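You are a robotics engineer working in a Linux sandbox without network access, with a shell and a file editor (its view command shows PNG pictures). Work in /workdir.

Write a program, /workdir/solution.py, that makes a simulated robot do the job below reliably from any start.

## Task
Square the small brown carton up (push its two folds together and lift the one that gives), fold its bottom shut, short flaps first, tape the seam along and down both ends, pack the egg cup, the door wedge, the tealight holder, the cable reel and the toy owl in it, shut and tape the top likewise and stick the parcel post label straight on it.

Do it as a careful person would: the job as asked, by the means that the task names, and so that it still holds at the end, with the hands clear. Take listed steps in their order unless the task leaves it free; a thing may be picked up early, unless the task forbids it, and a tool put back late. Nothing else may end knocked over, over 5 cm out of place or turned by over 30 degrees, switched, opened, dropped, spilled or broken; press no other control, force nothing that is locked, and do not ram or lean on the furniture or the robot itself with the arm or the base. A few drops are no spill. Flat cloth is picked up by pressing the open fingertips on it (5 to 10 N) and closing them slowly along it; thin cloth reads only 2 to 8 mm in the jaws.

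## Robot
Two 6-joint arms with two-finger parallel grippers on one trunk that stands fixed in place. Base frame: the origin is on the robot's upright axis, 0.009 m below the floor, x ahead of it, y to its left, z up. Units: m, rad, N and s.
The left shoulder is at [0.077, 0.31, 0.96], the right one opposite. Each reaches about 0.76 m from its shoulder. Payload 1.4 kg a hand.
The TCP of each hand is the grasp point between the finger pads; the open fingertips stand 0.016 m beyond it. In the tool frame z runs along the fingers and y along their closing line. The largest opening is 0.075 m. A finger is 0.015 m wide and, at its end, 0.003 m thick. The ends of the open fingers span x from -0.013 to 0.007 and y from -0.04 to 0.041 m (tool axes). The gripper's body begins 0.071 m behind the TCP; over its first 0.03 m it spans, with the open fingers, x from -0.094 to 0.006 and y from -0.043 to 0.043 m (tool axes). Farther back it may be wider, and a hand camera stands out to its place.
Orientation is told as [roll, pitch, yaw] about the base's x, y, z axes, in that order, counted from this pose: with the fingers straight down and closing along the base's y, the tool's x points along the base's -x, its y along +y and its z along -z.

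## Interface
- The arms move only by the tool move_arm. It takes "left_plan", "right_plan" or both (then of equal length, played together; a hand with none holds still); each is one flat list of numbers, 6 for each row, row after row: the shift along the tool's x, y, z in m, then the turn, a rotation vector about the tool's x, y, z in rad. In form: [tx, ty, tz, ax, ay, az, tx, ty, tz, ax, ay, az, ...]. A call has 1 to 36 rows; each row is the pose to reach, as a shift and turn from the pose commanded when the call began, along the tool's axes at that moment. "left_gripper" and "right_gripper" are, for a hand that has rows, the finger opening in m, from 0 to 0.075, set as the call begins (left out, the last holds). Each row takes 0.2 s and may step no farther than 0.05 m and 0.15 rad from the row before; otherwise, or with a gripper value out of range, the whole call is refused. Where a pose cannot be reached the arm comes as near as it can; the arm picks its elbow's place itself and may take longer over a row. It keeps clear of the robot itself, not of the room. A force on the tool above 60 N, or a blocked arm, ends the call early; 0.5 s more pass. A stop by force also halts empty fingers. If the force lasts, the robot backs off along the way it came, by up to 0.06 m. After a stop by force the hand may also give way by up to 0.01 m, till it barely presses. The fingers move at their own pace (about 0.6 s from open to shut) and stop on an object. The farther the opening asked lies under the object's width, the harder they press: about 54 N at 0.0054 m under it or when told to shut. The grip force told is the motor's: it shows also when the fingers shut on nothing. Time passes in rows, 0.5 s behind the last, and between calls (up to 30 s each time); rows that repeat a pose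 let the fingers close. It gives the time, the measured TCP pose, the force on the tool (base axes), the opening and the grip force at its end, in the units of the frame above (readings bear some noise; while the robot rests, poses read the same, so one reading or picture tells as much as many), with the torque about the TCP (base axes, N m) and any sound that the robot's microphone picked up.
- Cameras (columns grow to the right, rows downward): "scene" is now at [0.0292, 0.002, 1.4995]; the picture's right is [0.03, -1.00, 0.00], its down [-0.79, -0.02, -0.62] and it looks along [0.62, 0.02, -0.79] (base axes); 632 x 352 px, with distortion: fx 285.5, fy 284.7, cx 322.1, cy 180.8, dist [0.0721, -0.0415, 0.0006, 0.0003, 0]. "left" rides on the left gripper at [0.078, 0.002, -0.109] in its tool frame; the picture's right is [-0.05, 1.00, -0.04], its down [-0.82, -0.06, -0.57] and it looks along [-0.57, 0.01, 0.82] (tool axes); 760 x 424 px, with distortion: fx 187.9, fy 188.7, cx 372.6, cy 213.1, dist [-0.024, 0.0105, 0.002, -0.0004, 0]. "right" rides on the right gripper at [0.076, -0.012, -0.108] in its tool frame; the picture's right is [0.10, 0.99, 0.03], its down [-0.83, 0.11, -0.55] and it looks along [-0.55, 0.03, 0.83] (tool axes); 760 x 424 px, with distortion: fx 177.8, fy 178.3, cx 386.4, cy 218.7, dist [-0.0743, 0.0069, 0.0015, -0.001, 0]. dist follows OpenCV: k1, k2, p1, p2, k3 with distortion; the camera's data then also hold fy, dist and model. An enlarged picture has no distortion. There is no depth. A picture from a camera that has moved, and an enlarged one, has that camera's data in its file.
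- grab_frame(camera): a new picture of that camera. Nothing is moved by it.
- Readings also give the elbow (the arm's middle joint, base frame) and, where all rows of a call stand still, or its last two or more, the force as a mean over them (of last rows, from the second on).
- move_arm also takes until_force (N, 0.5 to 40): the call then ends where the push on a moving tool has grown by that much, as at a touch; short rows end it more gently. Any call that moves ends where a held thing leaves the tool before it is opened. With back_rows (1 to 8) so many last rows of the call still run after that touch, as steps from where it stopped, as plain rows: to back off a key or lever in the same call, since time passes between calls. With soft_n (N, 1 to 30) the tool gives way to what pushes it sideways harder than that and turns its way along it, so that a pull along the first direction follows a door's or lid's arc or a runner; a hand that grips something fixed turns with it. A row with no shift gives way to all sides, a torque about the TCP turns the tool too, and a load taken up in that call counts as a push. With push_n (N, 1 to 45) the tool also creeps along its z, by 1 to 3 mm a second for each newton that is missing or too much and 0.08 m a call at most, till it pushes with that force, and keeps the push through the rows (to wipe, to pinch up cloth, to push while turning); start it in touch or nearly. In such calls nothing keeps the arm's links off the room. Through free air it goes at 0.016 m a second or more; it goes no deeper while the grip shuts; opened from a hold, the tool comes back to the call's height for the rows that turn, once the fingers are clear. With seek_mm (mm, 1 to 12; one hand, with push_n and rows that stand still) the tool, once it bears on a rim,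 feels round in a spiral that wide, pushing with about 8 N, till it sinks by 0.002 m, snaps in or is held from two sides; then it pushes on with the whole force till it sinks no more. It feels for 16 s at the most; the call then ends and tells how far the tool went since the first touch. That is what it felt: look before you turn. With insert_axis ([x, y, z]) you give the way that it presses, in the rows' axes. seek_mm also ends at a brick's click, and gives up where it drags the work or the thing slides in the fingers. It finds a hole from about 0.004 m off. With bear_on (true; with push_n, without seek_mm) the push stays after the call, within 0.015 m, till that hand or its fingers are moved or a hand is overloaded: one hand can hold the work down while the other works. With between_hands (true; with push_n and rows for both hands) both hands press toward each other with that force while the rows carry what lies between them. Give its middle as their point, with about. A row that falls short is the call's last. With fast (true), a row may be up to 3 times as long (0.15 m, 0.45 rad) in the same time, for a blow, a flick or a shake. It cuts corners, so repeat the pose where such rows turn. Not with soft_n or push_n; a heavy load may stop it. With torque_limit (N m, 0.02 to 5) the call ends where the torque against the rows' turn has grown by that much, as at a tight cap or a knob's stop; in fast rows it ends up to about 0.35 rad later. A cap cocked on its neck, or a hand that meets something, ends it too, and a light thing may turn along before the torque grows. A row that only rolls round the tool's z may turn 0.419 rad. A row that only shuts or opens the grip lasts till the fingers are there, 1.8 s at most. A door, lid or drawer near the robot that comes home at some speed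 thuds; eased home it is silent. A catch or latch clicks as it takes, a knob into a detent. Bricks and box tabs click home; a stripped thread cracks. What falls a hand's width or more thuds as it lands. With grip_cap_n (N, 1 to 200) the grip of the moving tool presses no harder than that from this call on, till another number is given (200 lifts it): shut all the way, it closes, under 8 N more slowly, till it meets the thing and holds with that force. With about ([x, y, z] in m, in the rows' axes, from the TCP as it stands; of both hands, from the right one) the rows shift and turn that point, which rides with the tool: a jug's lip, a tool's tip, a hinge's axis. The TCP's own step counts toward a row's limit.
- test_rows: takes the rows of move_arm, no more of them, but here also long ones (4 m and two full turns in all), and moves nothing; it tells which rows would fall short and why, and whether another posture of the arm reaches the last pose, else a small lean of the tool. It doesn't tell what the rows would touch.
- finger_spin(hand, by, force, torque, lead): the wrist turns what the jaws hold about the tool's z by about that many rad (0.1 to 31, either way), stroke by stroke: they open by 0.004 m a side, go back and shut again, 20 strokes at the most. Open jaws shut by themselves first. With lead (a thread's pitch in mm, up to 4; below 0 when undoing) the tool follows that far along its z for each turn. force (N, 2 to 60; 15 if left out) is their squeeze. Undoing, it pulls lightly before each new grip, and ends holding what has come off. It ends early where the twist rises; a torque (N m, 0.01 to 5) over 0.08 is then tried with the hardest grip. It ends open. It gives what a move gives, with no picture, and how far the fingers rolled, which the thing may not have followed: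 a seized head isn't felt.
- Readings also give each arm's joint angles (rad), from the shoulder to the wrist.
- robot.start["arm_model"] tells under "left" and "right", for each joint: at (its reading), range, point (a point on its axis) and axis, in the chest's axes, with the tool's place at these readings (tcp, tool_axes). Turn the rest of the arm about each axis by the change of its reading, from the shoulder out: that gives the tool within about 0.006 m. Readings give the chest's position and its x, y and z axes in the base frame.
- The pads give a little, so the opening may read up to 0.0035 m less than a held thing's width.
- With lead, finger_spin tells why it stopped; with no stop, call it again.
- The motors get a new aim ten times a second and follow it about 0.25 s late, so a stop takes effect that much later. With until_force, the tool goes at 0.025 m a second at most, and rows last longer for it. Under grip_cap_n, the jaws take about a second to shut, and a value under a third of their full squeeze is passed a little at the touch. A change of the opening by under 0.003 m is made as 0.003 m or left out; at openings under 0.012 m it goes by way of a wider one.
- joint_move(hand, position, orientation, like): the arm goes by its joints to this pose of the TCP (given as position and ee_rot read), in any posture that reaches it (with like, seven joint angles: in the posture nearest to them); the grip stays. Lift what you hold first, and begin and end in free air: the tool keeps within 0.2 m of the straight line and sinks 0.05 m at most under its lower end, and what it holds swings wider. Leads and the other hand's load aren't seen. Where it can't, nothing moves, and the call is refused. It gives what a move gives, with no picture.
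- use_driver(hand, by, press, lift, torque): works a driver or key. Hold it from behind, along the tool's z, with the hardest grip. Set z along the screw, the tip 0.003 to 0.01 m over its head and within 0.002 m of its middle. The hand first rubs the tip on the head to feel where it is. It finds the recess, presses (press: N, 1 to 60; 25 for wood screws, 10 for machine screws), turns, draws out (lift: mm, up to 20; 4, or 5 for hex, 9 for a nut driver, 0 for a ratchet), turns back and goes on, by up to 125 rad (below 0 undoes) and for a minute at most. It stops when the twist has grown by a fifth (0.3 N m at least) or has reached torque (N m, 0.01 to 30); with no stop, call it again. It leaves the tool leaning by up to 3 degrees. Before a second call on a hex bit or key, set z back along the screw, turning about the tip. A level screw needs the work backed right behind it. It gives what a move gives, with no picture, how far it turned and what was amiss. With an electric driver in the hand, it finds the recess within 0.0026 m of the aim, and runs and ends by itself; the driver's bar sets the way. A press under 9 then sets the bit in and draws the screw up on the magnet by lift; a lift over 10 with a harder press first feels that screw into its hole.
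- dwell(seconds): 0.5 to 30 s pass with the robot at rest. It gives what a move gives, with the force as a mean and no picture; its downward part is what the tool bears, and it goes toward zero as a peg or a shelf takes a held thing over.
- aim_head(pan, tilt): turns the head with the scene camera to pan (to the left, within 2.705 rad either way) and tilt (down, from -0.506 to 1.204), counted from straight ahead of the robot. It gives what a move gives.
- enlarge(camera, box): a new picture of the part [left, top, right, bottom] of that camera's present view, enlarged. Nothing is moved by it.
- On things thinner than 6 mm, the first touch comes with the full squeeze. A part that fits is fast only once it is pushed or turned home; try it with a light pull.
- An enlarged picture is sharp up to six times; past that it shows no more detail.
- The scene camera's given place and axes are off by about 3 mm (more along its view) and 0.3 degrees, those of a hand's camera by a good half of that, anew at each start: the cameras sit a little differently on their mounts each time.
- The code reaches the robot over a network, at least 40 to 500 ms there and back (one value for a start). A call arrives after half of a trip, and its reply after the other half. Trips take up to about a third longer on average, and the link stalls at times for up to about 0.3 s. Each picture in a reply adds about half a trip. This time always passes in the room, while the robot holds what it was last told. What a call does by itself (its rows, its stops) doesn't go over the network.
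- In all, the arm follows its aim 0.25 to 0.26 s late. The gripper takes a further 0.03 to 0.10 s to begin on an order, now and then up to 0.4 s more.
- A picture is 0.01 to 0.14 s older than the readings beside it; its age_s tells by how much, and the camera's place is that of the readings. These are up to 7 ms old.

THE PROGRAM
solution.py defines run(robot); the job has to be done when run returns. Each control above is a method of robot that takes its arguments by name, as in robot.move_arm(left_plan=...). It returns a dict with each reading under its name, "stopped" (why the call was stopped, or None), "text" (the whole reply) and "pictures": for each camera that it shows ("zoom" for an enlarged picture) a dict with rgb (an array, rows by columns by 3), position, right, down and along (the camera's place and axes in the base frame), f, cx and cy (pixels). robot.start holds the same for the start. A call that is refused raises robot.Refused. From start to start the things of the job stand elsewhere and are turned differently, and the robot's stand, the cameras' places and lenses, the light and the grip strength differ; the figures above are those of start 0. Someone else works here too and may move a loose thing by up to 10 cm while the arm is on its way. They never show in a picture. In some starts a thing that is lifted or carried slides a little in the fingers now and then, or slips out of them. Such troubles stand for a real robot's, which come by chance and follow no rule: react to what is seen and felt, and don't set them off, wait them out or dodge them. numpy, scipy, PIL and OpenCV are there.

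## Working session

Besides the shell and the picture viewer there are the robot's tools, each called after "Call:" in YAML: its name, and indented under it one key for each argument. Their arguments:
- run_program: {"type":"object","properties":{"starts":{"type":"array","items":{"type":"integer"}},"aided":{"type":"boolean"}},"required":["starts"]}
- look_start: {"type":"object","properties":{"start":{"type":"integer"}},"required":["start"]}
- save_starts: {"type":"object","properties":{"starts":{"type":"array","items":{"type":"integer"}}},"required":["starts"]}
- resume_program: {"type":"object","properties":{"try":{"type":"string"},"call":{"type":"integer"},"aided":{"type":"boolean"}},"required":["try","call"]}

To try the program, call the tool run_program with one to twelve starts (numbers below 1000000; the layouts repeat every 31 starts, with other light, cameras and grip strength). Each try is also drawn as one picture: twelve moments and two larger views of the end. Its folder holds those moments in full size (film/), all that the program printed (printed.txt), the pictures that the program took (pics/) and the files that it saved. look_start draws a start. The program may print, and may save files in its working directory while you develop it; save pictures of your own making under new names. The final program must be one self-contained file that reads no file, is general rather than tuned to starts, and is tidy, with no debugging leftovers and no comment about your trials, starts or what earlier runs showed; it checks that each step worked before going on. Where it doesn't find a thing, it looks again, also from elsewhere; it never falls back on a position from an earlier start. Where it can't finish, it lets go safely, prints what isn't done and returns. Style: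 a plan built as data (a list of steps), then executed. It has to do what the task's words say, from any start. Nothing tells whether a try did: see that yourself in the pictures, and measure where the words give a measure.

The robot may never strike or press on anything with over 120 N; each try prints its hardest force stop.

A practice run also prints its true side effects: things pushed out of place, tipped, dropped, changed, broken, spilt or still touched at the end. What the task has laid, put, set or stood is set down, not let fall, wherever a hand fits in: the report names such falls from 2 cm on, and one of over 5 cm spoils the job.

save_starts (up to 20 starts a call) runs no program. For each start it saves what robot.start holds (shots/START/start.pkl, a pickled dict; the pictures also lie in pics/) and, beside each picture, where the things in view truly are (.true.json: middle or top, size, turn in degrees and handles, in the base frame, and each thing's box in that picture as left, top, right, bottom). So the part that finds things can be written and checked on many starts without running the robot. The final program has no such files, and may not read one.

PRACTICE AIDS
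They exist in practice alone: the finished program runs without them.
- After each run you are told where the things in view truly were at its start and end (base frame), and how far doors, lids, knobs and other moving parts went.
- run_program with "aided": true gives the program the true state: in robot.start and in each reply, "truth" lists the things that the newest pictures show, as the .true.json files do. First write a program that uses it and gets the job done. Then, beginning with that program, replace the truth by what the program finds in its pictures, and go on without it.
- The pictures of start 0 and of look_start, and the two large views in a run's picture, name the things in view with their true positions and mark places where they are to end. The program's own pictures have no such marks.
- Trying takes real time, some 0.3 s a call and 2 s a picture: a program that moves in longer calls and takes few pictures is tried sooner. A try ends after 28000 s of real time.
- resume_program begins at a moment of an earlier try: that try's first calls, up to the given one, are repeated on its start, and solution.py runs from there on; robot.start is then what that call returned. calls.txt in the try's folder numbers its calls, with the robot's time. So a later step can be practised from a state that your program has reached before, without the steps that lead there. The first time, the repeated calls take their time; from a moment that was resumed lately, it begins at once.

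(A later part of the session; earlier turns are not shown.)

```bash
cd /workdir && wc -l src/*.py && grep -n "^def \|^class " src/*.py | awk -F: '{printf "%s:%s:%s\n",$1,$2,$3}' | sed 's/src\///' | cut -c1-90 | tr '\n' ';' | cut -c1-9000
```

```text
   209 src/bench.py
    44 src/carry.py
   110 src/dev.py
    58 src/fake.py
   395 src/find.py
   148 src/fold.py
   200 src/handle.py
     1 src/head.py
   248 src/kin.py
   107 src/label.py
    80 src/main.py
   130 src/pack.py
   270 src/rig.py
   201 src/see.py
   142 src/square.py
   240 src/tape.py
    78 src/tools.py
   143 src/touch.py
  2804 total
bench.py:6:class Bench;bench.py:155:def survey(bench);bench.py:172:def fit_arm(hand, views, carton, level);bench.py:187:def calibrate(bench, hand);carry.py:6:def before(pose, gap);carry.py:11:def opening_for(pose, width);carry.py:15:def take_up(bench, hand, name, find, grip, width, squeeze);carry.py:35:def lay_down(bench, hand, pose);dev.py:8:def log(*a);dev.py:10:def _short(n);dev.py:11:def _call(self, name, **k);dev.py:37:def truth0(robot);dev.py:39:def zoom_at(g, cam, P, half, v=None);dev.py:45:def angles(g);dev.py:47:def _plain(o);dev.py:53:def _live(o);dev.py:60:def checkpoint(g, state, tag='');dev.py:63:def restore(run, n);dev.py:79:def state(b,tag='');dev.py:81:def compare(b,first=False);dev.py:86:def true_item(b,name);dev.py:88:def begin_step(b,name);dev.py:93:def failed_step(b,trouble);dev.py:99:def require(ok,trouble);dev.py:102:def dev_begin(b,plan);dev.py:107:def log_choice(hand,o,cost,costs);fake.py:6:class Fake;fake.py:37:def view_of(b,p,half);fake.py:40:def stub(name,f);fake.py:47:def wrapf(name,f);find.py:10:def shades(view, level);find.py:18:def coloured(view, level, colour);find.py:23:def white(view, level);find.py:28:def opened(mask, size, operation=cv2.MORPH_OPEN);find.py:33:def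 bridged(mask, size);find.py:37:def millimetre(view, level);find.py:42:class Patch;find.py:53:def outlines(mask);find.py:57:def patches(view, mask, height, least, most=1.0);find.py:62:def fit_hulls(view, seen, model, spreads);find.py:81:def ring(radius, z, count=24);find.py:85:def level_pose(x, y, z, yaw);find.py:89:def trace(view, image, points);find.py:94:def see_table(view, level);find.py:110:def silhouette(view, boxes, shrink);find.py:118:def uncovered(view, level, shrink);find.py:124:def card_votes(view, level, others, shrink);find.py:132:def search_carton(view, level, votes, shrink, carton, turns);find.py:145:def fit_carton(view, level, carton);find.py:158:def see_carton(view, level, others, shapes);find.py:178:def flat_carton(x, y, level, yaw);find.py:183:def see_level(view, carton, level);find.py:193:def turned_part(*rings);find.py:205:def see_item(view, level, name, floor);find.py:247:def gun_boxes(gun);find.py:252:def painted_gun(view, gun);find.py:261:def gun_tally(view, level);find.py:268:def climb(gain, start);find.py:274:def see_gun(view, level, table, last, least);find.py:297:def see_grasp(close, far, level, hand, grasp);find.py:322:def paper(view, level, height, least, most);find.py:329:def see_label(view, level, height, ahead, others=());find.py:346:def see_leaflet(view, level);find.py:361:def see_tray(view, level, middle);find.py:374:def taped(view, level, lid, points);find.py:382:def see_quarter_turns(view, level, carton);find.py:391:def see_ribbon(view, level, roller);fold.py:9:def part_way(way, place);fold.py:14:def bend(bench, ways, leaders);fold.py:41:def lift_off(bench);fold.py:49:def folding(carton, side, force, along=0.0);fold.py:61:def on_board(board, offset, slant, side, rise);fold.py:66:def crease(bench, flap, peak, force, pinches);fold.py:82:def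 straighten(bench);fold.py:105:def fold_short_flaps(bench, peak, seconds);fold.py:129:def fold_long_flaps(bench, peak, seconds);handle.py:9:def bring(rig, goals, openings=None);handle.py:28:def take_hold(bench, ways);handle.py:35:def let_off(rig, ways, gap=0.025);handle.py:39:def shove(bench, spot, turn, repeats=0);handle.py:57:def lead(rig, hand, way, opening, squeeze);handle.py:70:def lead_by_flap(bench, options, poses, result, scenes=None);handle.py:85:def draw(bench, spot, turn);handle.py:100:def set_carton(bench, spot, yaw=ACROSS, slack=0.02);handle.py:115:def half_turn(bench);handle.py:130:def lay_over(bench, spot);handle.py:149:def stand_up(bench, spot);handle.py:177:def stand_bottom_up(bench);handle.py:182:def quarter_turns(bench);handle.py:194:def turn_over(bench);kin.py:19:class Failed(Exception);kin.py:23:class NoWay(Failed);kin.py:27:def require(condition, trouble);kin.py:32:def vec(*a);kin.py:36:def norm(v);kin.py:40:def unit(v);kin.py:45:def rotv(v);kin.py:49:def rot(axis, angle);kin.py:53:def rlog(R);kin.py:57:def spins(axis, angles);kin.py:68:def from_rpy(rpy);kin.py:72:def to_rpy(R);kin.py:76:def axes(z, x);kin.py:83:def heading(yaw);kin.py:87:def bearing(v);kin.py:91:def leaning(toward, tilt);kin.py:96:def wrap(angle, period=2 * math.pi);kin.py:100:class Pose;kin.py:137:class Box;kin.py:154:class Arm;label.py:8:def label_grip(label, side, slant, pitch, slope=0);label.py:15:def label_place(lid, end, flap);label.py:19:def plan_label(bench, label, turns);label.py:43:def peel_label(bench, hand, *grip);label.py:58:def dabs(aims);label.py:63:def lay_label(bench, hand, grip, pitch, end, flap);label.py:88:def label_on_lid(bench);label.py:94:def stick_label(bench);main.py:8:def shutting(end, peak, seconds);main.py:31:def get_clear(bench);main.py:53:def carry_out(bench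, name, step, *arguments);main.py:72:def run(robot);pack.py:12:def gripping(item, yaw, tilt, roll=0, height=0.009, along=0.0);pack.py:20:def grip_yaws(bench, name, item);pack.py:33:def grip_for_packing(bench, name, item);pack.py:40:def take_item(bench, hand, name, *grip);pack.py:45:def pass_over(bench, name);pack.py:68:def way_in(bench, pose);pack.py:83:def put_in(bench, name);pack.py:104:def is_packed(bench, name);pack.py:116:def pack(bench, name);rig.py:6:class View;rig.py:43:class Aim(Pose);rig.py:58:class Rig;see.py:8:class Carton;see.py:74:def ray_depths(eye, rays, boxes);see.py:85:def hidden(view, points);see.py:94:def sample(image, pixels);see.py:101:def table_colour(view, level);see.py:114:def warmth(view, level);see.py:123:def outline(view, boxes, spacing=0.008);see.py:149:def on_boxes(boxes, owners, places);see.py:154:def match_outline(view, image, boxes, reach);see.py:175:def misfit(view, boxes, match);see.py:180:def fit_outline(views, level, model, spreads, reaches);square.py:9:def left_fold(bench);square.py:14:def right_fold(angle);square.py:18:def lying(fold, angle);square.py:22:def anvil(slant, tilt);square.py:28:def lifter(slant, tilt, angle=2);square.py:34:def fork(slant, angle);square.py:41:def squaring_place(bench);square.py:64:def touch_folds(bench, fold, poses);square.py:75:def slide(bench, goal, dip);square.py:93:def square_up(bench);tape.py:8:def carrying(lean, roll=0, side=-1);tape.py:16:def take_gun(bench, grasp);tape.py:20:def gun_grasps(rig, gun);tape.py:30:def gun_stop(bench, gun);tape.py:37:def drag_gun(bench);tape.py:60:def lies_at(gun, place);tape.py:64:def move_gun(bench, place);tape.py:93:def gun_place(bench, grasps, left_limit);tape.py:110:def lay_gun_aside(bench);tape.py:119:def lay_gun_ready(bench);tape.py:124:def put_gun_back(bench);tape.py:134:def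 present_grasp(bench);tape.py:145:def holding_shut(lid, height, force, turn, tilt);tape.py:151:def rolling(lid, grasp, along, height, lean, push=0.0, press=0.0);tape.py:160:def follow_lid(bench, lid);tape.py:170:def press_shut(bench, hold);tape.py:178:def half_raised(bench);tape.py:185:def lay_strip(bench);tape.py:221:def tape_end(bench);tools.py:9:def load(f);tools.py:14:def ortho(v,frame,x0,x1,y0,y1,res,grid=None);tools.py:27:def save(im,f='/workdir/tmp/a.png');tools.py:28:def sheet(ims,cols,f='/workdir/tmp/a.png',scale=1);tools.py:34:def rundir(run);tools.py:35:def recs(run);tools.py:41:def short(n);tools.py:42:def views(run);tools.py:62:def P(r,h);tools.py:63:def start(n);tools.py:64:def truth(n);tools.py:70:def arms_of(now,off=None);tools.py:73:def draw(v,boxes,im=None,col=(255,0,0));touch.py:10:def all_turns(spacing=14 * DEG);touch.py:23:def shortfall(value, wanted);touch.py:27:def strain(rig, hand, p, R, opening=0.0, boxes=(), ignore=());touch.py:42:def rate(rig, hand, options, poses, opening=0.0, scenes=None, ignore=());touch.py:52:def choose(rig, hand, options, *rating);touch.py:59:class Touch;touch.py:81:def cheapest(rig, choices, others);touch.py:101:def steer(rig, touches, scenes, ignore=());touch.py:118:def eased(aim, gap=0.0);touch.py:123:def fingertips(point, z, x);touch.py:128:def viewing_postures(rig, hand, points, side=UP, boxes=());
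```

```bash
cd /workdir && cat src/carry.py
```

```text
from fold import *  # LOCAL

# ---------------------------------------------------------------- taking things up and laying them down


def before(pose, gap):
    """Where the open fingers come to a pose from: from above, or from the side if one of them goes under the thing."""
    return pose.back(gap) if abs(pose.R[2, 1]) > 0.7 else pose.moved(gap * UP)


def opening_for(pose, width):
    return min(0.075, width + 0.033 - 0.017 * pose.R[2, 1] ** 2)


def take_up(bench, hand, name, find, grip, width, squeeze):
    """Comes over a thing, looks once more from there, and lifts it. grip(thing) is the hand's pose on what find() gave."""
    rig, pose = bench.rig, grip(find())
    opening = opening_for(pose, width)
    rig.travel(hand, before(pose, 0.07), opening)
    planned, pose = pose, grip(find(hand))
    log('hover', name, np.round((pose.p - planned.p) * 1000), '%.1f' % (pose.angle_to(planned) / DEG))  # DEV
    require(norm(pose.p - planned.p) < 0.02 and pose.angle_to(planned) < 20 * DEG, 'the %s has been moved' % name)
    rig.move({hand: before(pose, 0.04)}, step=0.015)
    rig.true_up(hand)
    rig.move({hand: pose.moved(-0.004 * UP)}, step=0.012, rest=1)
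    rig.grip(hand, 0, 7, grip_cap_n=squeeze)
    log('take', hand, name, rig.width(hand), '%.4f' % width, np.round((rig.pose(hand).p - pose.p) * 1000))  # DEV
    if not 0.5 * width < rig.width(hand) < 1.4 * width:
        rig.grip(hand, opening)
        raise Failed('the %s is not in the hand' % name)
    bench.hold(hand, name, pose)
    rig.move({hand: pose.moved(0.07 * UP)}, step=0.015, rest=1)


def lay_down(bench, hand, pose):
    """Sets what the hand holds down on the table, with the hand in this pose."""
    rig = bench.rig
    rig.travel(hand, pose.moved(0.05 * UP))
    bench.confirm_load(hand)
    rig.move({hand: pose.moved(-0.003 * UP)}, step=0.008, rest=1)
    bench.let_go(hand, pose)
    rig.move({hand: pose.moved(-0.002 * UP)}, rest=2)
    rig.grip(hand, opening_for(pose, rig.width(hand)))
    rig.move({hand: before(pose, 0.075)}, step=0.015)
```

```bash
cd /workdir && cat src/handle.py
```

```text
from bench import *  # LOCAL

# ---------------------------------------------------------------- moving the carton

ACROSS = -90 * DEG
PINCHES = [(slant, side) for slant in range(-50, 51, 10) for side in (1, -1) if slant * side <= 20]


def bring(rig, goals, openings=None):
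    """Takes the hands to these poses, one after the other; a hand that is in the way makes room and comes second."""
    def go(hand):
        rig.travel(hand, goals[hand], openings[hand] if openings else 0.0)

    first, *second = goals
    q = rig.arm[first].inverse([goals[first]])[0]
    if second and rig.room(first, q)[0] < min(0.03, rig.room(first, q, None, ['arm'])[0]):
        rig.park(*second)
    go(first)
    for hand in second:
        try:
            go(hand)
        except NoWay:
            rig.park(first)
            go(hand)
            go(first)


def take_hold(bench, ways):
    """Comes to the first touch of each hand."""
    bring(bench.rig, {h: eased(way[0], 0.022) for h, way in ways.items()})
    bench.confirm_carton()
    bench.rig.move({h: [eased(way[0]), way[0]] for h, way in ways.items()}, step=0.012, turn=0.09, rest=1)


def let_off(rig, ways, gap=0.025):
    rig.move({h: [eased(way[-1]), eased(way[-1], gap)] for h, way in ways.items()}, step=0.012)


def shove(bench, spot, turn, repeats=0):
    """Slides and turns the standing carton between two fingertips, low enough not to tip it; a repeat presses harder and aims farther."""
    rig, carton = bench.rig, bench.carton
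    shift, turn = np.r_[spot[:2] - carton.pose.p[:2], 0], turn + repeats * np.clip(turn / 2, -0.08, 0.08)
    shares = np.linspace(0, 1, 2 + int(max(abs(turn) / (18 * DEG), norm(shift) / 0.06)))
    cartons = [carton.at(carton.pose.turned(UP, s * turn).moved(s * shift)) for s in shares]
    halfway = carton.at(carton.pose.turned(UP, turn / 2))
    left = min(range(4), key=lambda side: halfway.on_wall(side, 1)[1][1])
    height = np.clip(bench.level + 0.1 - carton.pose.p[2], -0.022, 0.025)
    touches = {h: [Touch(*c.on_wall(side, 5 + 0.6 * repeats, height)) for c in cartons] for h, side in zip(HANDS, (left, left ^ 1))}
    ways = steer(rig, touches, [c.panels() for c in cartons])
    take_hold(bench, ways)
    bench.expect(cartons[-1])
    rig.move(ways, step=0.012, turn=0.09, rest=2)
    let_off(rig, ways)
    bench.find_carton()


def lead(rig, hand, way, opening, squeeze):
    """Of these poses, the first leads to a pinch and the last two away from it; the thing is led along the others."""
    rig.move({hand: way[1]}, step=0.015, rest=1)
    rig.grip(hand, 0, 6, grip_cap_n=squeeze)
    try:
        rig.move({hand: way[2:-2]}, step=0.012, turn=0.08, rest=2)
    finally:
        rig.grip(hand, opening)
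    rig.move({hand: way[-2]}, step=0.008, rest=2)
    rig.move({hand: way[-1]}, step=0.015)
    rig.park()


def lead_by_flap(bench, options, poses, result, scenes=None):
    """One hand leads the carton by a flap, along the poses(*option) that suit it best."""
    rig = bench.rig
    picks = {h: choose(rig, h, options, poses, 0.003, scenes, ('carton', 'arm')) for h in HANDS}
    hand = min(picks, key=lambda h: picks[h][1])
    way = poses(*picks[hand][0])
    log('choose lead', hand, np.round(picks[hand][0], 3).tolist(), '%.2f' % picks[hand][1])  # DEV
    rig.park(OTHER[hand])
    rig.travel(hand, way[0], 0.05)
    bench.confirm_carton()
    bench.expect(result, bench.carton)
    lead(rig, hand, way, 0.05, 25)
    bench.find_carton()


def draw(bench, spot, turn):
    """Slides and turns the carton by a flap; as long as both its ends are open, a squeeze would flatten it again."""
    carton = bench.carton
    goal = carton.at(carton.pose.turned(UP, turn).moved(np.r_[spot[:2] - carton.pose.p[:2], 0]))

    def poses(flap, slant, side):
        along = carton.wall(flap).R[:, 0]
        start = Pose(carton.on_flap(flap, 0)[0], axes(leaning(along, slant * DEG), side * along))
        end = goal.pose * carton.pose.inv() * start
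        return [start.moved(0.055 * UP), start, end, end, end.moved(0.055 * UP)]

    lead_by_flap(bench, {(flap, slant, side): abs(slant) / 100 + 5 * abs(carton.flaps[1, flap])
                         for flap in range(4) for slant, side in PINCHES}, poses, goal)


def set_carton(bench, spot, yaw=ACROSS, slack=0.02):
    """Brings the carton to this spot and turn by the shorter way."""
    for repeats in range(5):
        pose = bench.carton.pose
        turn = wrap(yaw - bearing(pose.R[:, 0]), math.pi)
        if norm(spot[:2] - pose.p[:2]) < slack and abs(turn) < 5.5 * slack:
            return
        if bench.carton.flaps.max() > 70 * DEG:
            shove(bench, spot, turn, repeats)
        else:
            draw(bench, spot, turn)
        slack *= 1.2
    raise Failed('the carton does not stay where it is put')


def half_turn(bench):
    """Turns the carton till its taped end, passing on the robot's side, is on the left."""
    bench.find_carton()
    for count in range(6):
        lid = bench.carton.lid()
        end = max((1, -1), key=lambda end: taped(bench.view, bench.level, lid, np.outer((.05, .065, .08, .095), end * AHEAD)).sum())
        to_go = (bearing(end * lid.R[:, 0]) / DEG - 30) % 360 - 60
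        if to_go < 60:
            return set_carton(bench, bench.spot)
        shove(bench, bench.spot, ((132 if to_go > 150 else 42) - to_go) * DEG, max(0, count - 1))
        bench.rig.park()
        bench.find_carton()
    raise Failed('the carton does not turn')


def lay_over(bench, spot):
    """Lifts the standing carton by a fingertip on each end wall, near the robot's side; its weight and their twist lay it over."""
    rig, carton = bench.rig, bench.carton
    axis, pivot = heading(bearing(carton.pose.R[:, 0])), vec(0, -0.036, -0.003)
    poses = []
    for share, angle, rise in ((0, 0, 0), (0.2, 12, 0.03), (0.5, 45, 0.06), (0.8, 80, 0.06), (0.9, 90, 0.025), (1, 90, -0.01)):
        turned = carton.pose.turned(axis, -angle * DEG, carton.pose.at(pivot))
        poses.append(turned.moved(np.r_[share * (spot[:2] - carton.pose.at(pivot)[:2]), rise]))
    touches = {hand: [Touch(pose.at(pivot - side * (Carton.LENGTH / 2 + Carton.BOARD) * AHEAD), 9.5 * side * axis, twist=-side * pose.angle_to(before))
                      for before, pose in zip(poses[:1] + poses, poses)] for hand, side in zip(HANDS, (1, -1))}
    ways = steer(rig, touches, [carton.at(pose).panels() for pose in poses])
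    take_hold(bench, ways)
    bench.expect(carton.at(poses[-1]).resting(bench.level), carton)
    state(bench, (0, [np.round((rig.pose(h).p - rig.aim[h].p) * 1000) for h in HANDS]))  # DEV
    rig.move(ways, step=0.01, turn=0.1, rest=1)
    state(bench, (5, [np.round((rig.pose(h).p - rig.aim[h].p) * 1000) for h in HANDS]))  # DEV
    let_off(rig, ways)


def stand_up(bench, spot):
    """Pinches the lying carton's upper flap on the robot's side and raises that end till the carton stands."""
    carton = bench.carton
    axis = heading(bearing(carton.pose.R[:, 0]))
    ahead = np.cross(UP, axis)
    pinch = carton.pose.local(carton.pose.p - 0.108 * ahead + (Carton.WIDTH + Carton.BOARD) / 2 * UP)
    shift = np.r_[vec(max(spot[0] - 0.02, 0.385), spot[1]) - carton.pose.p[:2], 0]

    def raised(angle, lift=0.0):
        pose = carton.pose.turned(axis, -angle * DEG).moved(min(1, angle / 55) * shift - 0.06 * math.sin(2 * angle * DEG) * ahead)
        return carton.at(pose).resting(bench.level + lift)

    stages = {angle: raised(angle, 0.012 * (0 < angle < 90)).pose for angle in (0, 12, 25, 32, 39, 45, 60, 65, 70, 80, 90)}

    def poses(first, last, slant, side):
        def pinching(angle, pitch):
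            along = rot(axis, -pitch * DEG) @ ahead
            return Pose(stages[angle].at(pinch), axes(math.cos(slant * DEG) * along + math.sin(slant * DEG) * axis, side * axis))

        start, end = pinching(0, first), pinching(90, last).moved(0.02 * ahead)
        return [start.moved(-0.047 * ahead + first * 5e-4 * (ahead + UP)), start, pinching(first, first), pinching(45, 45), pinching(last, last),
                pinching(last, last).moved(-0.012 * UP), end, end.moved(0.05 * UP)]

    lead_by_flap(bench, {(first, last, slant, side): (first / 48) ** 2 + (90 - last) / 100 + abs(slant) / 200
                         for first in (12, 25, 32, 39) for last in (60, 65, 70, 80) for slant, side in PINCHES}, poses, raised(90))
    require(abs(bench.carton.pose.R[2, 2]) > 0.9, 'the carton does not stand')


def stand_bottom_up(bench):
    if abs(bench.carton.pose.R[2, 2]) < 0.9:
        stand_up(bench, bench.spot)


def quarter_turns(bench):
    """Finds the half taped carton and tells how far it has been turned over."""
    bench.rig.park()
    pose = bench.find_carton().pose
    turns = see_quarter_turns(bench.view, bench.level, bench.carton)
    log('quarter turns', turns)  # DEV
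    pose = Pose(pose.p, rot(UP, bearing(pose.R[:, 0])) @ rot(AHEAD, -turns * 90 * DEG))
    bench.expect(Carton(pose, 90 * DEG, np.outer((0, 90 * DEG), np.ones(4))).resting(bench.level))
    bench.find_carton()
    return turns


def turn_over(bench):
    if quarter_turns(bench) == 0:
        set_carton(bench, bench.spot, ACROSS, 0.03)
        lay_over(bench, vec(max(0.455, bench.spot[0]), bench.spot[1] - 0.06))
    if quarter_turns(bench) == 1:
        stand_up(bench, bench.packing_spot)
    require(quarter_turns(bench) == 2, 'the carton has not turned over')
```

```bash
cd /workdir && cat src/bench.py src/main.py
```

```text
from touch import *  # LOCAL

# ---------------------------------------------------------------- what is known of the table


class Bench:
    """The table and the things on it, as the head's camera places them."""

    def __init__(self, rig):
        self.rig = rig
        self.items, self.load, self.taken = {}, dict.fromkeys(HANDS), {}
        self.wide = self.view = self.level = self.table = self.tray = self.spot = self.packing_spot = self.squaring_place = None
        self.carton = self.shapes = self.gun = self.gun_home = self.gun_rest = self.label = self.label_plan = None
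        self.attempt, self.lane = 0, 0.0

    def view_of(self, point, half):
        """An enlarged picture from the head, this far (rad) to either side of a point."""
        wide = self.wide
        reach = min(half * wide.K[0, 0], wide.w / 2 - 1) * vec(1, wide.h / wide.w)
        middle = np.clip(wide.project(point), reach, vec(wide.w, wide.h) - reach)
        self.view = self.rig.look('scene', [*middle - reach, *middle + reach])
        return self.view

    def overview(self):
        return self.view_of(self.wide.pose.at(0, 0, 1), 0.8)

    def hand_view(self, hand, points, side=UP, boxes=()):
        rig = self.rig
        rig.travel(hand, rig.arm[hand].forward(viewing_postures(rig, hand, points, side, boxes)[0]))
        return rig.look(hand)

    def seek(self, name, see, place, half, hand=None):
        """Looks where a thing should be, then all over the table with the arms aside, then through the free hands."""
        found = hand and see(self.rig.look(hand)) or see(self.view_of(place, half))
        if not found:
            self.rig.park()
            found = see(self.view_of(place, half)) or see(self.overview())
            found = found and (see(self.view_of(getattr(found, 'pose', found).p, half)) or found)
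        for hand, y in zip(HANDS, (0.1, -0.45)):
            if not found and self.load[hand] is None:
                found = see(self.hand_view(hand, ring(0.2, 0) + vec(self.table.at(0.2, 0.65, 0)[0], y, self.level)))
                self.rig.park(hand)
        if not found:
            raise Failed('the %s is not to be seen' % name)
        return found

    def find_table(self):
        """Turns the head till it sees the flat carton, whose size tells the table's height."""
        guess = self.rig.now['chest position'][2] - 0.22
        for pan in (-0.3, 0.1, -0.7):
            self.rig.call('aim_head', pan=pan, tilt=1.0)
            self.wide = self.rig.look('scene')
            view = self.overview()
            carton = search_carton(view, guess, card_votes(view, guess, [], 4), 4, flat_carton(0.5, 0, guess, -90 * DEG), range(-80, 90, 10))
            found = see_level(self.view_of(carton.pose.p, 0.42), carton, guess)
            if found:
                self.level, self.table = found[0], see_table(self.wide, found[0])
                self.rig.obstacles['table'] = [Box(self.table * Pose([0.4, 0.66, -0.3]), (0.41, 0.68, 0.3))]
                self.rig.obstacles['back'] = [Box(self.table * Pose([0.7, 1.0, 0]), (0.21, 0.35, 0.08))]
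                return self.expect(found[1])
        raise Failed('the carton is not to be seen')

    def expect(self, carton, *others):
        """The carton should be like this from now on, though it may turn out like one of the others."""
        self.carton = carton.renamed()
        self.shapes = [self.carton] + [other.renamed() for other in others]
        self.rig.obstacles['carton'] = carton.panels()

    def see_carton(self, view):
        others = [box for name in ('tape gun', 'leaflet', *ITEMS) for box in self.rig.obstacles.get(name, ())]
        return see_carton(view, self.level, others, self.shapes)

    def find_carton(self):
        self.expect(self.seek('carton', self.see_carton, self.carton.pose.p, 0.47))
        compare(self)  # DEV
        return self.carton

    def confirm_carton(self):
        """Makes sure that the carton was not moved while the arms were on their way."""
        pose, seen = self.carton.pose, self.see_carton(self.view_of(self.carton.pose.p, 0.47))
        if seen and max(norm(seen.pose.p - pose.p), 0.1 * seen.pose.angle_to(pose)) > 0.012 + 0.006 * self.attempt:
            self.expect(seen)
            raise Failed('the carton has been moved')

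    def floor(self, eye, point):
        """The height that a loose thing stands at there; None where none can be seen, being off the table or behind something."""
        boxes = [Box(box.pose, box.half + 0.005) for name in ('carton', 'tape gun') for box in self.rig.obstacles.get(name, ())]
        if self.rig.obstacles['table'][0].distance(point) > 0.04 or ray_depths(eye, (point - eye)[None], boxes)[0] < 1:
            return None
        return self.level + 0.004 * (self.tray is None or self.tray.distance(point) < 0.01)

    def find_item(self, name, hand=None):
        place = self.items[name].pose.p if name in self.items else self.table.at(0.2, 1.05, 0)
        item = self.seek(name, lambda view: see_item(view, self.level, name, self.floor), place, 0.3, hand)
        self.items[name], self.rig.obstacles[name] = item, [item]
        return item

    def find_gun(self, hand=None):
        def see(view):
            return see_gun(view, self.level, *self.rig.obstacles['table'], self.gun, 1 - 0.1 * self.attempt)

        self.gun = self.seek('tape gun', see, self.gun.at(0.07, 0, 0) if self.gun else self.table.at(0.25, 0.3, 0), 0.35, hand)
        self.rig.obstacles['tape gun'] = gun_boxes(self.gun)
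        return self.gun

    def see_label(self, view=None):
        return see_label(view or self.view_of(self.label.p, 0.22), self.level, self.level + FEEDER_HEIGHT, AHEAD, self.rig.obstacles['leaflet'])

    def find_label(self):
        place = self.label.p if self.label else self.table.at(0.4, 0.8, FEEDER_HEIGHT)
        self.label = self.seek('label', self.see_label, place, 0.22)
        self.rig.obstacles['feeder'] = [Box(self.label * Pose([0.026, 0, -FEEDER_HEIGHT / 2]), (0.06, 0.06, FEEDER_HEIGHT / 2))]
        return self.label

    def hold(self, hand, name, pose):
        """Notes that the hand has gripped a thing in this pose."""
        rig, self.load[hand], self.taken[hand] = self.rig, name, pose
        rig.obstacles.pop(name, None)
        if name in ITEMS:
            item = self.items[name]
            ends = item.pose.at(np.outer((-1, 1), (item.half[0] - item.half[1]) * AHEAD))
            rig.held[hand] = np.c_[pose.local(ends), np.full(2, item.half[1] + 0.003)]
        else:
            self.gun_home = self.gun_home or self.gun
            rig.held[hand] = np.c_[pose.local(self.gun.at(GUN_BALLS[:, :3])), GUN_BALLS[:, 3]]
            rig.payload[hand] = (GUN_WEIGHT, pose.local(self.gun.at(0.1, 0.01, 0)))

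    def let_go(self, hand, pose=None):
        """Notes that the hand's load now stands where the hand has this pose or, with no pose, that it is lost."""
        rig, name = self.rig, self.load[hand]
        self.load[hand], rig.held[hand], rig.payload[hand] = None, None, (0.0, np.zeros(3))
        if pose and name in ITEMS:
            self.items[name] = Box(pose * self.taken[hand].inv() * self.items[name].pose, self.items[name].half)
            rig.obstacles[name] = [self.items[name]]
        elif pose:
            self.gun = pose * self.taken[hand].inv() * self.gun
            rig.obstacles[name] = gun_boxes(self.gun)

    def has_lost(self, hand):
        return self.load[hand] not in (None, 'label') and self.rig.width(hand) < 0.01

    def confirm_load(self, hand):
        require(not self.has_lost(hand), 'the %s has slipped out of the hand' % self.load[hand])

    def free_spot(self, wish, radius, inset, ignore=(), shape=((0, 0, 0),)):
        """The place nearest to this one that leaves so much room round a shape and lies so far from the table's edge."""
        steps = np.arange(-0.25, 0.25, 0.005)
        spots = np.array([(wish[0] + x, wish[1] + y, self.level + 0.012) for x in steps for y in steps])
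        room = np.min([box.distance(spots[:, None] + shape).min(1) for name, boxes in self.rig.obstacles.items()
                       if name not in ('table', *ignore) for box in boxes], 0)
        lack = np.maximum(radius - room, 0) + np.maximum(inset - self.table.local(spots)[:, 0], 0)
        return spots[(norm(spots[:, :2] - wish[:2]) + 4 * lack).argmin(), :2]


def survey(bench):
    rig = bench.rig
    for hand in HANDS:
        rig.jump(hand, PARK[hand])
    bench.find_table()
    compare(bench, True)  # DEV
    rig.obstacles['leaflet'] = [see_leaflet(bench.wide, bench.level) or Box(bench.table * Pose([0.7, 0.5, 0]), (0.2, 0.3, 0.3))]
    bench.find_gun()
    bench.find_label()
    middle = np.mean([bench.find_item(name).pose.p for name in ITEMS], 0)
    bench.tray = see_tray(bench.view_of(middle, 0.3), bench.level, middle)
    rig.obstacles['tray'] = [bench.tray]
    bench.spot = bench.free_spot(vec(0.37, -0.19), 0.165, 0.105, ('carton', 'tape gun'))
    bench.packing_spot = bench.free_spot(vec(0.37, bench.spot[1] - 0.12), 0.15, 0.095, ('carton', 'tape gun'))
    log('table', bench.table, 'spots', bench.spot, bench.packing_spot)  # DEV


def fit_arm(hand, views, carton, level):
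    """The joint offsets, shift and camera mount with which all these pictures show the carton where it is."""
    arm, boxes = Arm(hand), carton.panels()

    def model(x):
        arm.shift = x[6:9]
        for view in views:
            view.pose = arm.forward(view.q + x[:6]) * Pose(x[9:12], rotv(x[12:])) * view.mount
            view.arms = arm.balls(view.q + x[:6], view.opening)
        return boxes

    spreads = vec(.008, .01, .012, .04, .025, .04, .012, .008, .01, .002, .002, .002, .003, .003, .003)
    return fit_outline(views, level, model, spreads, (0.2, 0.14, 0.08, 0.05, 0.03, 0.02, 0.015))


def calibrate(bench, hand):
    """Learns where the hand truly is, by looking at the flat carton in postures as unlike as can be."""
    rig, carton = bench.rig, bench.find_carton()
    rim = carton.pose.at([(u, 0, v) for u in np.linspace(-.185, .185, 7) for v in (-.125, .125)] +
                         [(u, 0, v) for u in (-.185, .185) for v in (-.09, -.03, .03, .09)])
    rig.obstacles['carton'] = [Box(bench.table * Pose([0.4, 0.66, 0]), (0.45, 0.7, 0.08))]
    postures, picked, views = viewing_postures(rig, hand, rim)[:100], [0], []
    while len(picked) < 6:
        picked.append(norm((postures[:, None] - postures[picked]) * [2, 2, 2, 1, 1, .7]).min(1).argmax())
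    for q in sorted(postures[picked], key=lambda q: q[5]):
        rig.travel(hand, rig.arm[hand].forward(q))
        rig.wait(0.5)
        views.append(rig.look(hand))
        views[-1].q, views[-1].opening = rig.read_joints(hand), rig.width(hand)
    rig.park(hand)
    bench.expect(carton)
    bench.confirm_carton()
    x, share = fit_arm(hand, views, carton, bench.level)
    log('calib', hand, np.round(x[:6] / DEG, 1), np.round(x[6:12] * 1000, 1), '%.2f' % share)  # DEV
    require(share > 0.6 - 0.04 * bench.attempt, 'the %s hand does not find the carton where the head saw it' % hand)
    rig.offset[hand], rig.arm[hand].shift, rig.lens[hand] = x[:6], x[6:9], Pose(x[9:12], rotv(x[12:]))
    rig.aim[hand] = Aim(rig.pose(hand))
    rig.travel(hand, PARK[hand])
from label import *  # LOCAL

# ---------------------------------------------------------------- the plan

ATTEMPTS = 8


def shutting(end, peak, seconds):
    return [('fold the short %s flaps' % end, fold_short_flaps, peak, seconds),
            ('fold the long %s flaps' % end, fold_long_flaps, peak, seconds),
            ('tape the %s seam from one end' % end, tape_end),
            ('turn the carton end for end', half_turn),
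            ('tape the %s seam from the other end' % end, tape_end)]


PLAN = [('find the things', survey),
        ('calibrate the left hand', calibrate, 'left'),
        ('calibrate the right hand', calibrate, 'right'),
        ('lay the tape gun aside', lay_gun_aside),
        ('square the carton up', square_up),
        ('stand the carton bottom up', stand_bottom_up),
        ('lay the tape gun ready', lay_gun_ready),
        *shutting('bottom', 150, 30),
        ('turn the carton over', turn_over),
        *[('pack the ' + name, pack, name) for name in ITEMS],
        *shutting('top', 142, 120),
        ('stick the label on', stick_label),
        ('put the tape gun back', put_gun_back)]


def get_clear(bench):
    """Takes the hands off what they touch, lays what they hold back where it was and parks them."""
    rig = bench.rig

    def lift(hand):
        if bench.has_lost(hand):
            bench.let_go(hand)
        if rig.room(hand, rig.joints(hand)[None], None, ('arm', 'stand'))[0] < 0.02:
            pose = rig.pose(hand).moved(-0.015 * unit(rig.aim[hand].force))
            rig.move({hand: [rig.pose(hand), pose, pose.back(0.02).moved(0.07 * UP + rig.random.normal(0, rig.whim / 30, 3))]}, step=0.012)

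    try:
        rig.move({hand: rig.pose(hand) for hand in HANDS})
        lift('right')
    finally:
        lift('left')
    for hand in HANDS:
        if bench.load[hand] not in (None, 'label'):
            lay_down(bench, hand, bench.taken[hand])
    rig.park()


def carry_out(bench, name, step, *arguments):
    """Tries a step till its own checks pass; the first few repeats each go about it more firmly and more freely."""
    for count in range(ATTEMPTS):
        bench.attempt = min(count, 3)
        bench.rig.whim = 0.15 * bench.attempt
        try:
            if bench.attempt:
                get_clear(bench)
                if bench.carton:
                    bench.find_carton()
            begin_step(bench, name)  # DEV
            step(bench, *arguments)
            return True
        except (Failed, ValueError, LookupError, ArithmeticError, cv2.error) as trouble:
            print('%s: %s' % (name, trouble))
            failed_step(bench, trouble)  # DEV
    return False


def run(robot):
    bench = Bench(Rig(robot))
    bench = dev_begin(bench, PLAN)  # DEV
    for k, step in enumerate(PLAN):
        if not carry_out(bench, *step):
            carry_out(bench, 'let go', get_clear)
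            print('Not done: %s.' % '; '.join(name for name, *_ in PLAN[k:]))
            return
    print('The parcel is packed, taped and labelled.')
```

```bash
cd /workdir && ls runs 2>/dev/null | tail -3; ls | head -40; A='.' ./lg 068_start16 200 | awk '/turn the carton over/,0' | head -40
```

```text
068_start25
068_start26
068_start27
dry
exp
lg
mk
mont.py
old
pics
runs
shots
solution.py
src
start0
sub.py
tmp
zs
===== turn the carton over attempt 0 call 341 t 1115.5 cpu 36
carton [0.450 -0.167 0.866] yaw -83.0 corner 90.6 [0 1 0 2 90 90 90 90] share 0.76 cover 0.99 off [0 0 0]
 true [-77 -8 -1] 97.0 90
quarter turns 0
carton [0.450 -0.167 0.866] yaw -82.8 corner 90.6 [0 1 0 0 90 90 90 90] share 0.77 cover 0.98 off [0 0 0]
 true [-76 -8 -1] 97.0 90
steer 2.9 l 0,0,0,0,0,0 r 1,1,1,1,1,1
carton [0.450 -0.167 0.866] yaw -82.9 corner 90.6 [0 0 0 0 90 90 90 90] share 0.72 cover 0.98 off [0 0 0]
>> (0, [([-2, -1, 4]), ([-1, 4, -3])]) [1 -8.4 -0.3] [-2 7.3 0.9] [0.526, -0.157, 0.871] 97.0 90
>> (5, [([2, -4, 50]), ([0, 4, 12])]) [2.5 -11.8 -5.3] [0.3 8.3 -2.7] [0.548, -0.21, 0.831] 102.0 48
carton [0.449 -0.208 0.818] yaw -83.3 corner 96.5 [0 -1 0 -1 90 90 90 90] share 0.20 cover -0.01 off [-8 21 0]
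carton [0.695 -0.181 0.818] yaw -64.8 corner 84.3 [0 0 -1 1 90 90 90 90] share 0.26 cover 0.84 off [237 48 0]
carton [0.651 -0.201 0.866] yaw -73.3 corner 90.0 [-6 3 1 0 90 90 90 90] share 0.19 cover 0.84 off [193 29 48]
carton [0.450 -0.207 0.818] yaw -83.4 corner 96.2 [0 0 0 -3 90 90 90 90] share 0.18 cover 0.00 off [-7 22 0]
carton [0.695 -0.182 0.818] yaw -64.7 corner 85.0 [2 0 -1 1 90 90 90 90] share 0.25 cover 0.85 off [238 47 0]
carton [0.652 -0.200 0.866] yaw -74.5 corner 88.8 [-6 4 1 0 90 90 90 90] share 0.21 cover 0.84 off [195 29 48]
carton [0.452 -0.237 0.818] yaw -83.4 corner 91.8 [0 0 0 1 90 90 90 90] share 0.09 cover -0.15 off [-5 -8 0]
carton [0.636 -0.196 0.818] yaw -64.2 corner 88.5 [0 1 -1 0 90 90 90 90] share 0.22 cover 0.74 off [178 33 0]
carton [0.643 -0.197 0.866] yaw -64.2 corner 91.0 [0 -1 4 0 90 90 90 90] share 0.17 cover 0.85 off [186 32 48]
carton [0.431 -0.231 0.818] yaw -87.2 corner 91.6 [0 1 0 0 90 90 90 90] share 0.01 cover -0.21 off [-26 -2 0]
carton [-0.324 1.4559 0.818] yaw -12.7 corner 90.6 [0 1 0 0 90 90 90 90] share 0.00 cover 1.00 off [-783 1685 0]
carton [0.280 0.339 0.866] yaw -32.8 corner 90.6 [0 1 0 0 90 90 90 90] share 0.00 cover 0.30 off [-177 570 48]
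carton [0.456 -0.229 0.818] yaw -83.7 corner 90.6 [0 1 0 0 90 90 90 90] share 0.15 cover -0.04 off [-2 0 0]
carton [0.833 0.014 0.818] yaw -162.7 corner 90.6 [0 1 0 0 90 90 90 90] share 0.00 cover -1.27 off [375 245 0]
carton [0.762 0.297 0.866] yaw -62.8 corner 90.6 [0 1 0 0 90 90 90 90] share 0.00 cover -3.82 off [304 527 48]
XXXXX the carton is not to be seen call 360
>> [0.2 0.1 -1.4] [-0.2 -0.4 3.7] [0.579, -0.215, 0.784] 115.0 50
carton [0.450 -0.207 0.818] yaw -83.4 corner 96.6 [0 1 0 -2 90 90 90 90] share 0.19 cover -0.00 off [-8 22 0]
carton [0.695 -0.182 0.818] yaw -65.0 corner 84.2 [0 0 0 1 90 90 90 90] share 0.24 cover 0.84 off [237 48 0]
carton [0.651 -0.200 0.866] yaw -73.8 corner 89.1 [-6 1 3 0 90 90 90 90] share 0.20 cover 0.84 off [194 30 48]
carton [0.449 -0.207 0.818] yaw -83.4 corner 95.7 [0 0 0 -1 90 90 90 90] share 0.18 cover -0.00 off [-8 22 0]
carton [0.696 -0.182 0.818] yaw -64.6 corner 83.9 [0 -2 0 0 90 90 90 90] share 0.25 cover 0.84 off [238 48 0]
carton [0.652 -0.200 0.866] yaw -74.4 corner 88.8 [-6 1 2 0 90 90 90 90] share 0.18 cover 0.84 off [194 29 48]
carton [0.450 -0.210 0.817] yaw -83.4 corner 99.9 [0 0 0 0 90 90 90 90] share 0.11 cover -0.12 off [-7 19 -1]
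carton [0.640 -0.203 0.818] yaw -63.9 corner 82.8 [0 4 -1 0 90 90 90 90] share 0.23 cover 0.74 off [183 27 -1]
carton [0.643 -0.197 0.866] yaw -64.3 corner 90.9 [-1 -1 5 0 90 90 90 90] share 0.17 cover 0.84 off [185 32 48]
carton [0.458 -0.229 0.818] yaw -82.7 corner 90.6 [0 1 0 0 90 90 90 90] share 0.00 cover -0.33 off [0 0 0]
carton [0.620 -0.334 0.818] yaw -122.6 corner 90.6 [0 1 0 0 90 90 90 90] share 0.07 cover -0.09 off [163 -104 0]
carton [0.563 -0.264 0.866] yaw -112.8 corner 90.6 [0 1 0 0 90 90 90 90] share 0.00 cover 0.30 off [106 -34 48]
carton [0.458 -0.229 0.818] yaw -82.7 corner 90.6 [0 1 0 0 90 90 90 90] share 0.00 cover -0.11 off [0 0 0]
```

```bash
cd /workdir && cat lg; cat tmp/v.py; ls runs | tail -15; ls runs/068_start16 runs/068_start16/film; python3 tmp/v.py 2 700 068s16:-341:s 068s16:355:s 068s25:-9999:s 068s16:-9999:s && echo ok
```

```text
#!/bin/bash
# lg [run] [width] : the log without plain calls (A=regex keeps these angles, e.g. A=lw or A=.bf)
d=$(ls -d runs/${1:-}* | tail -1); [ -d runs/$1 ] && d=runs/$1; echo $d; grep -v '^#[0-9]* [a-z_]* t=\|^     [lr] \|^viewing' $d/log.txt | sed -E "s/\b(${A:-zzz}):/\1=/g; s/ ?\b[a-z]{2,3}:-?[0-9]+\??//g; s/np.float64|array//g; s/(-?[0-9]+)\.([] ,])/\1\2/g; s/-0\b([] ,])/0\1/g; s/\[ +/[/g; s/\| -?180.0 -?0.0//; s/(0\.[0-9]{3})[0-9]+( |\])/\1\2/g" | tr -s ' ' | cut -c1-${2:-200}
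"""v.py cols width run:n[:cam] ... -> first picture at/after call n"""
import sys; sys.path.insert(0,'/workdir/src')
from tools import *
cols,w=int(sys.argv[1]),int(sys.argv[2]); ims=[]; C={}
for a in sys.argv[3:]:
    run,n,*cam=a.split(':'); run=run.replace('s','_start'); n=int(n)
    vs=C.setdefault(run,None) or views(run); C[run]=vs
    vs=[v for v in vs if not cam or v.cam[0]==cam[0]]
    v=[v for v in vs if v.n>=n][0] if n>0 else [v for v in vs if v.n<=-n][-1]
    im=cv2.resize(v.rgb,(w,w*v.h//v.w),interpolation=cv2.INTER_AREA); cv2.putText(im,'%s %d'%(run.split('start')[1],v.n),(3,14),0,.5,(255,255,0),1); ims.append(im)
sheet(ims,cols); print('ok')
067_start4
067_start6
067_start9
068_start0
068_start1
068_start16
068_start17
068_start18
068_start20
068_start21
068_start22
068_start24
068_start25
068_start26
068_start27
runs/068_start16:
calls.txt
ck_119.pkl
ck_130.pkl
ck_14.pkl
ck_146.pkl
ck_193.pkl
ck_227.pkl
ck_268.pkl
ck_299.pkl
ck_341.pkl
ck_37.pkl
ck_61.pkl
ck_77.pkl
film
film.png
log.txt
pics
printed.txt
rec.pkl
solution.py

runs/068_start16/film:
00_0s.png
01_41s.png
02_80s.png
03_120s.png
04_179s.png
05_266s.png
06_450s.png
07_625s.png
08_879s.png
09_1030s.png
10_1205s.png
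11_1354s.png
ok
ok
```

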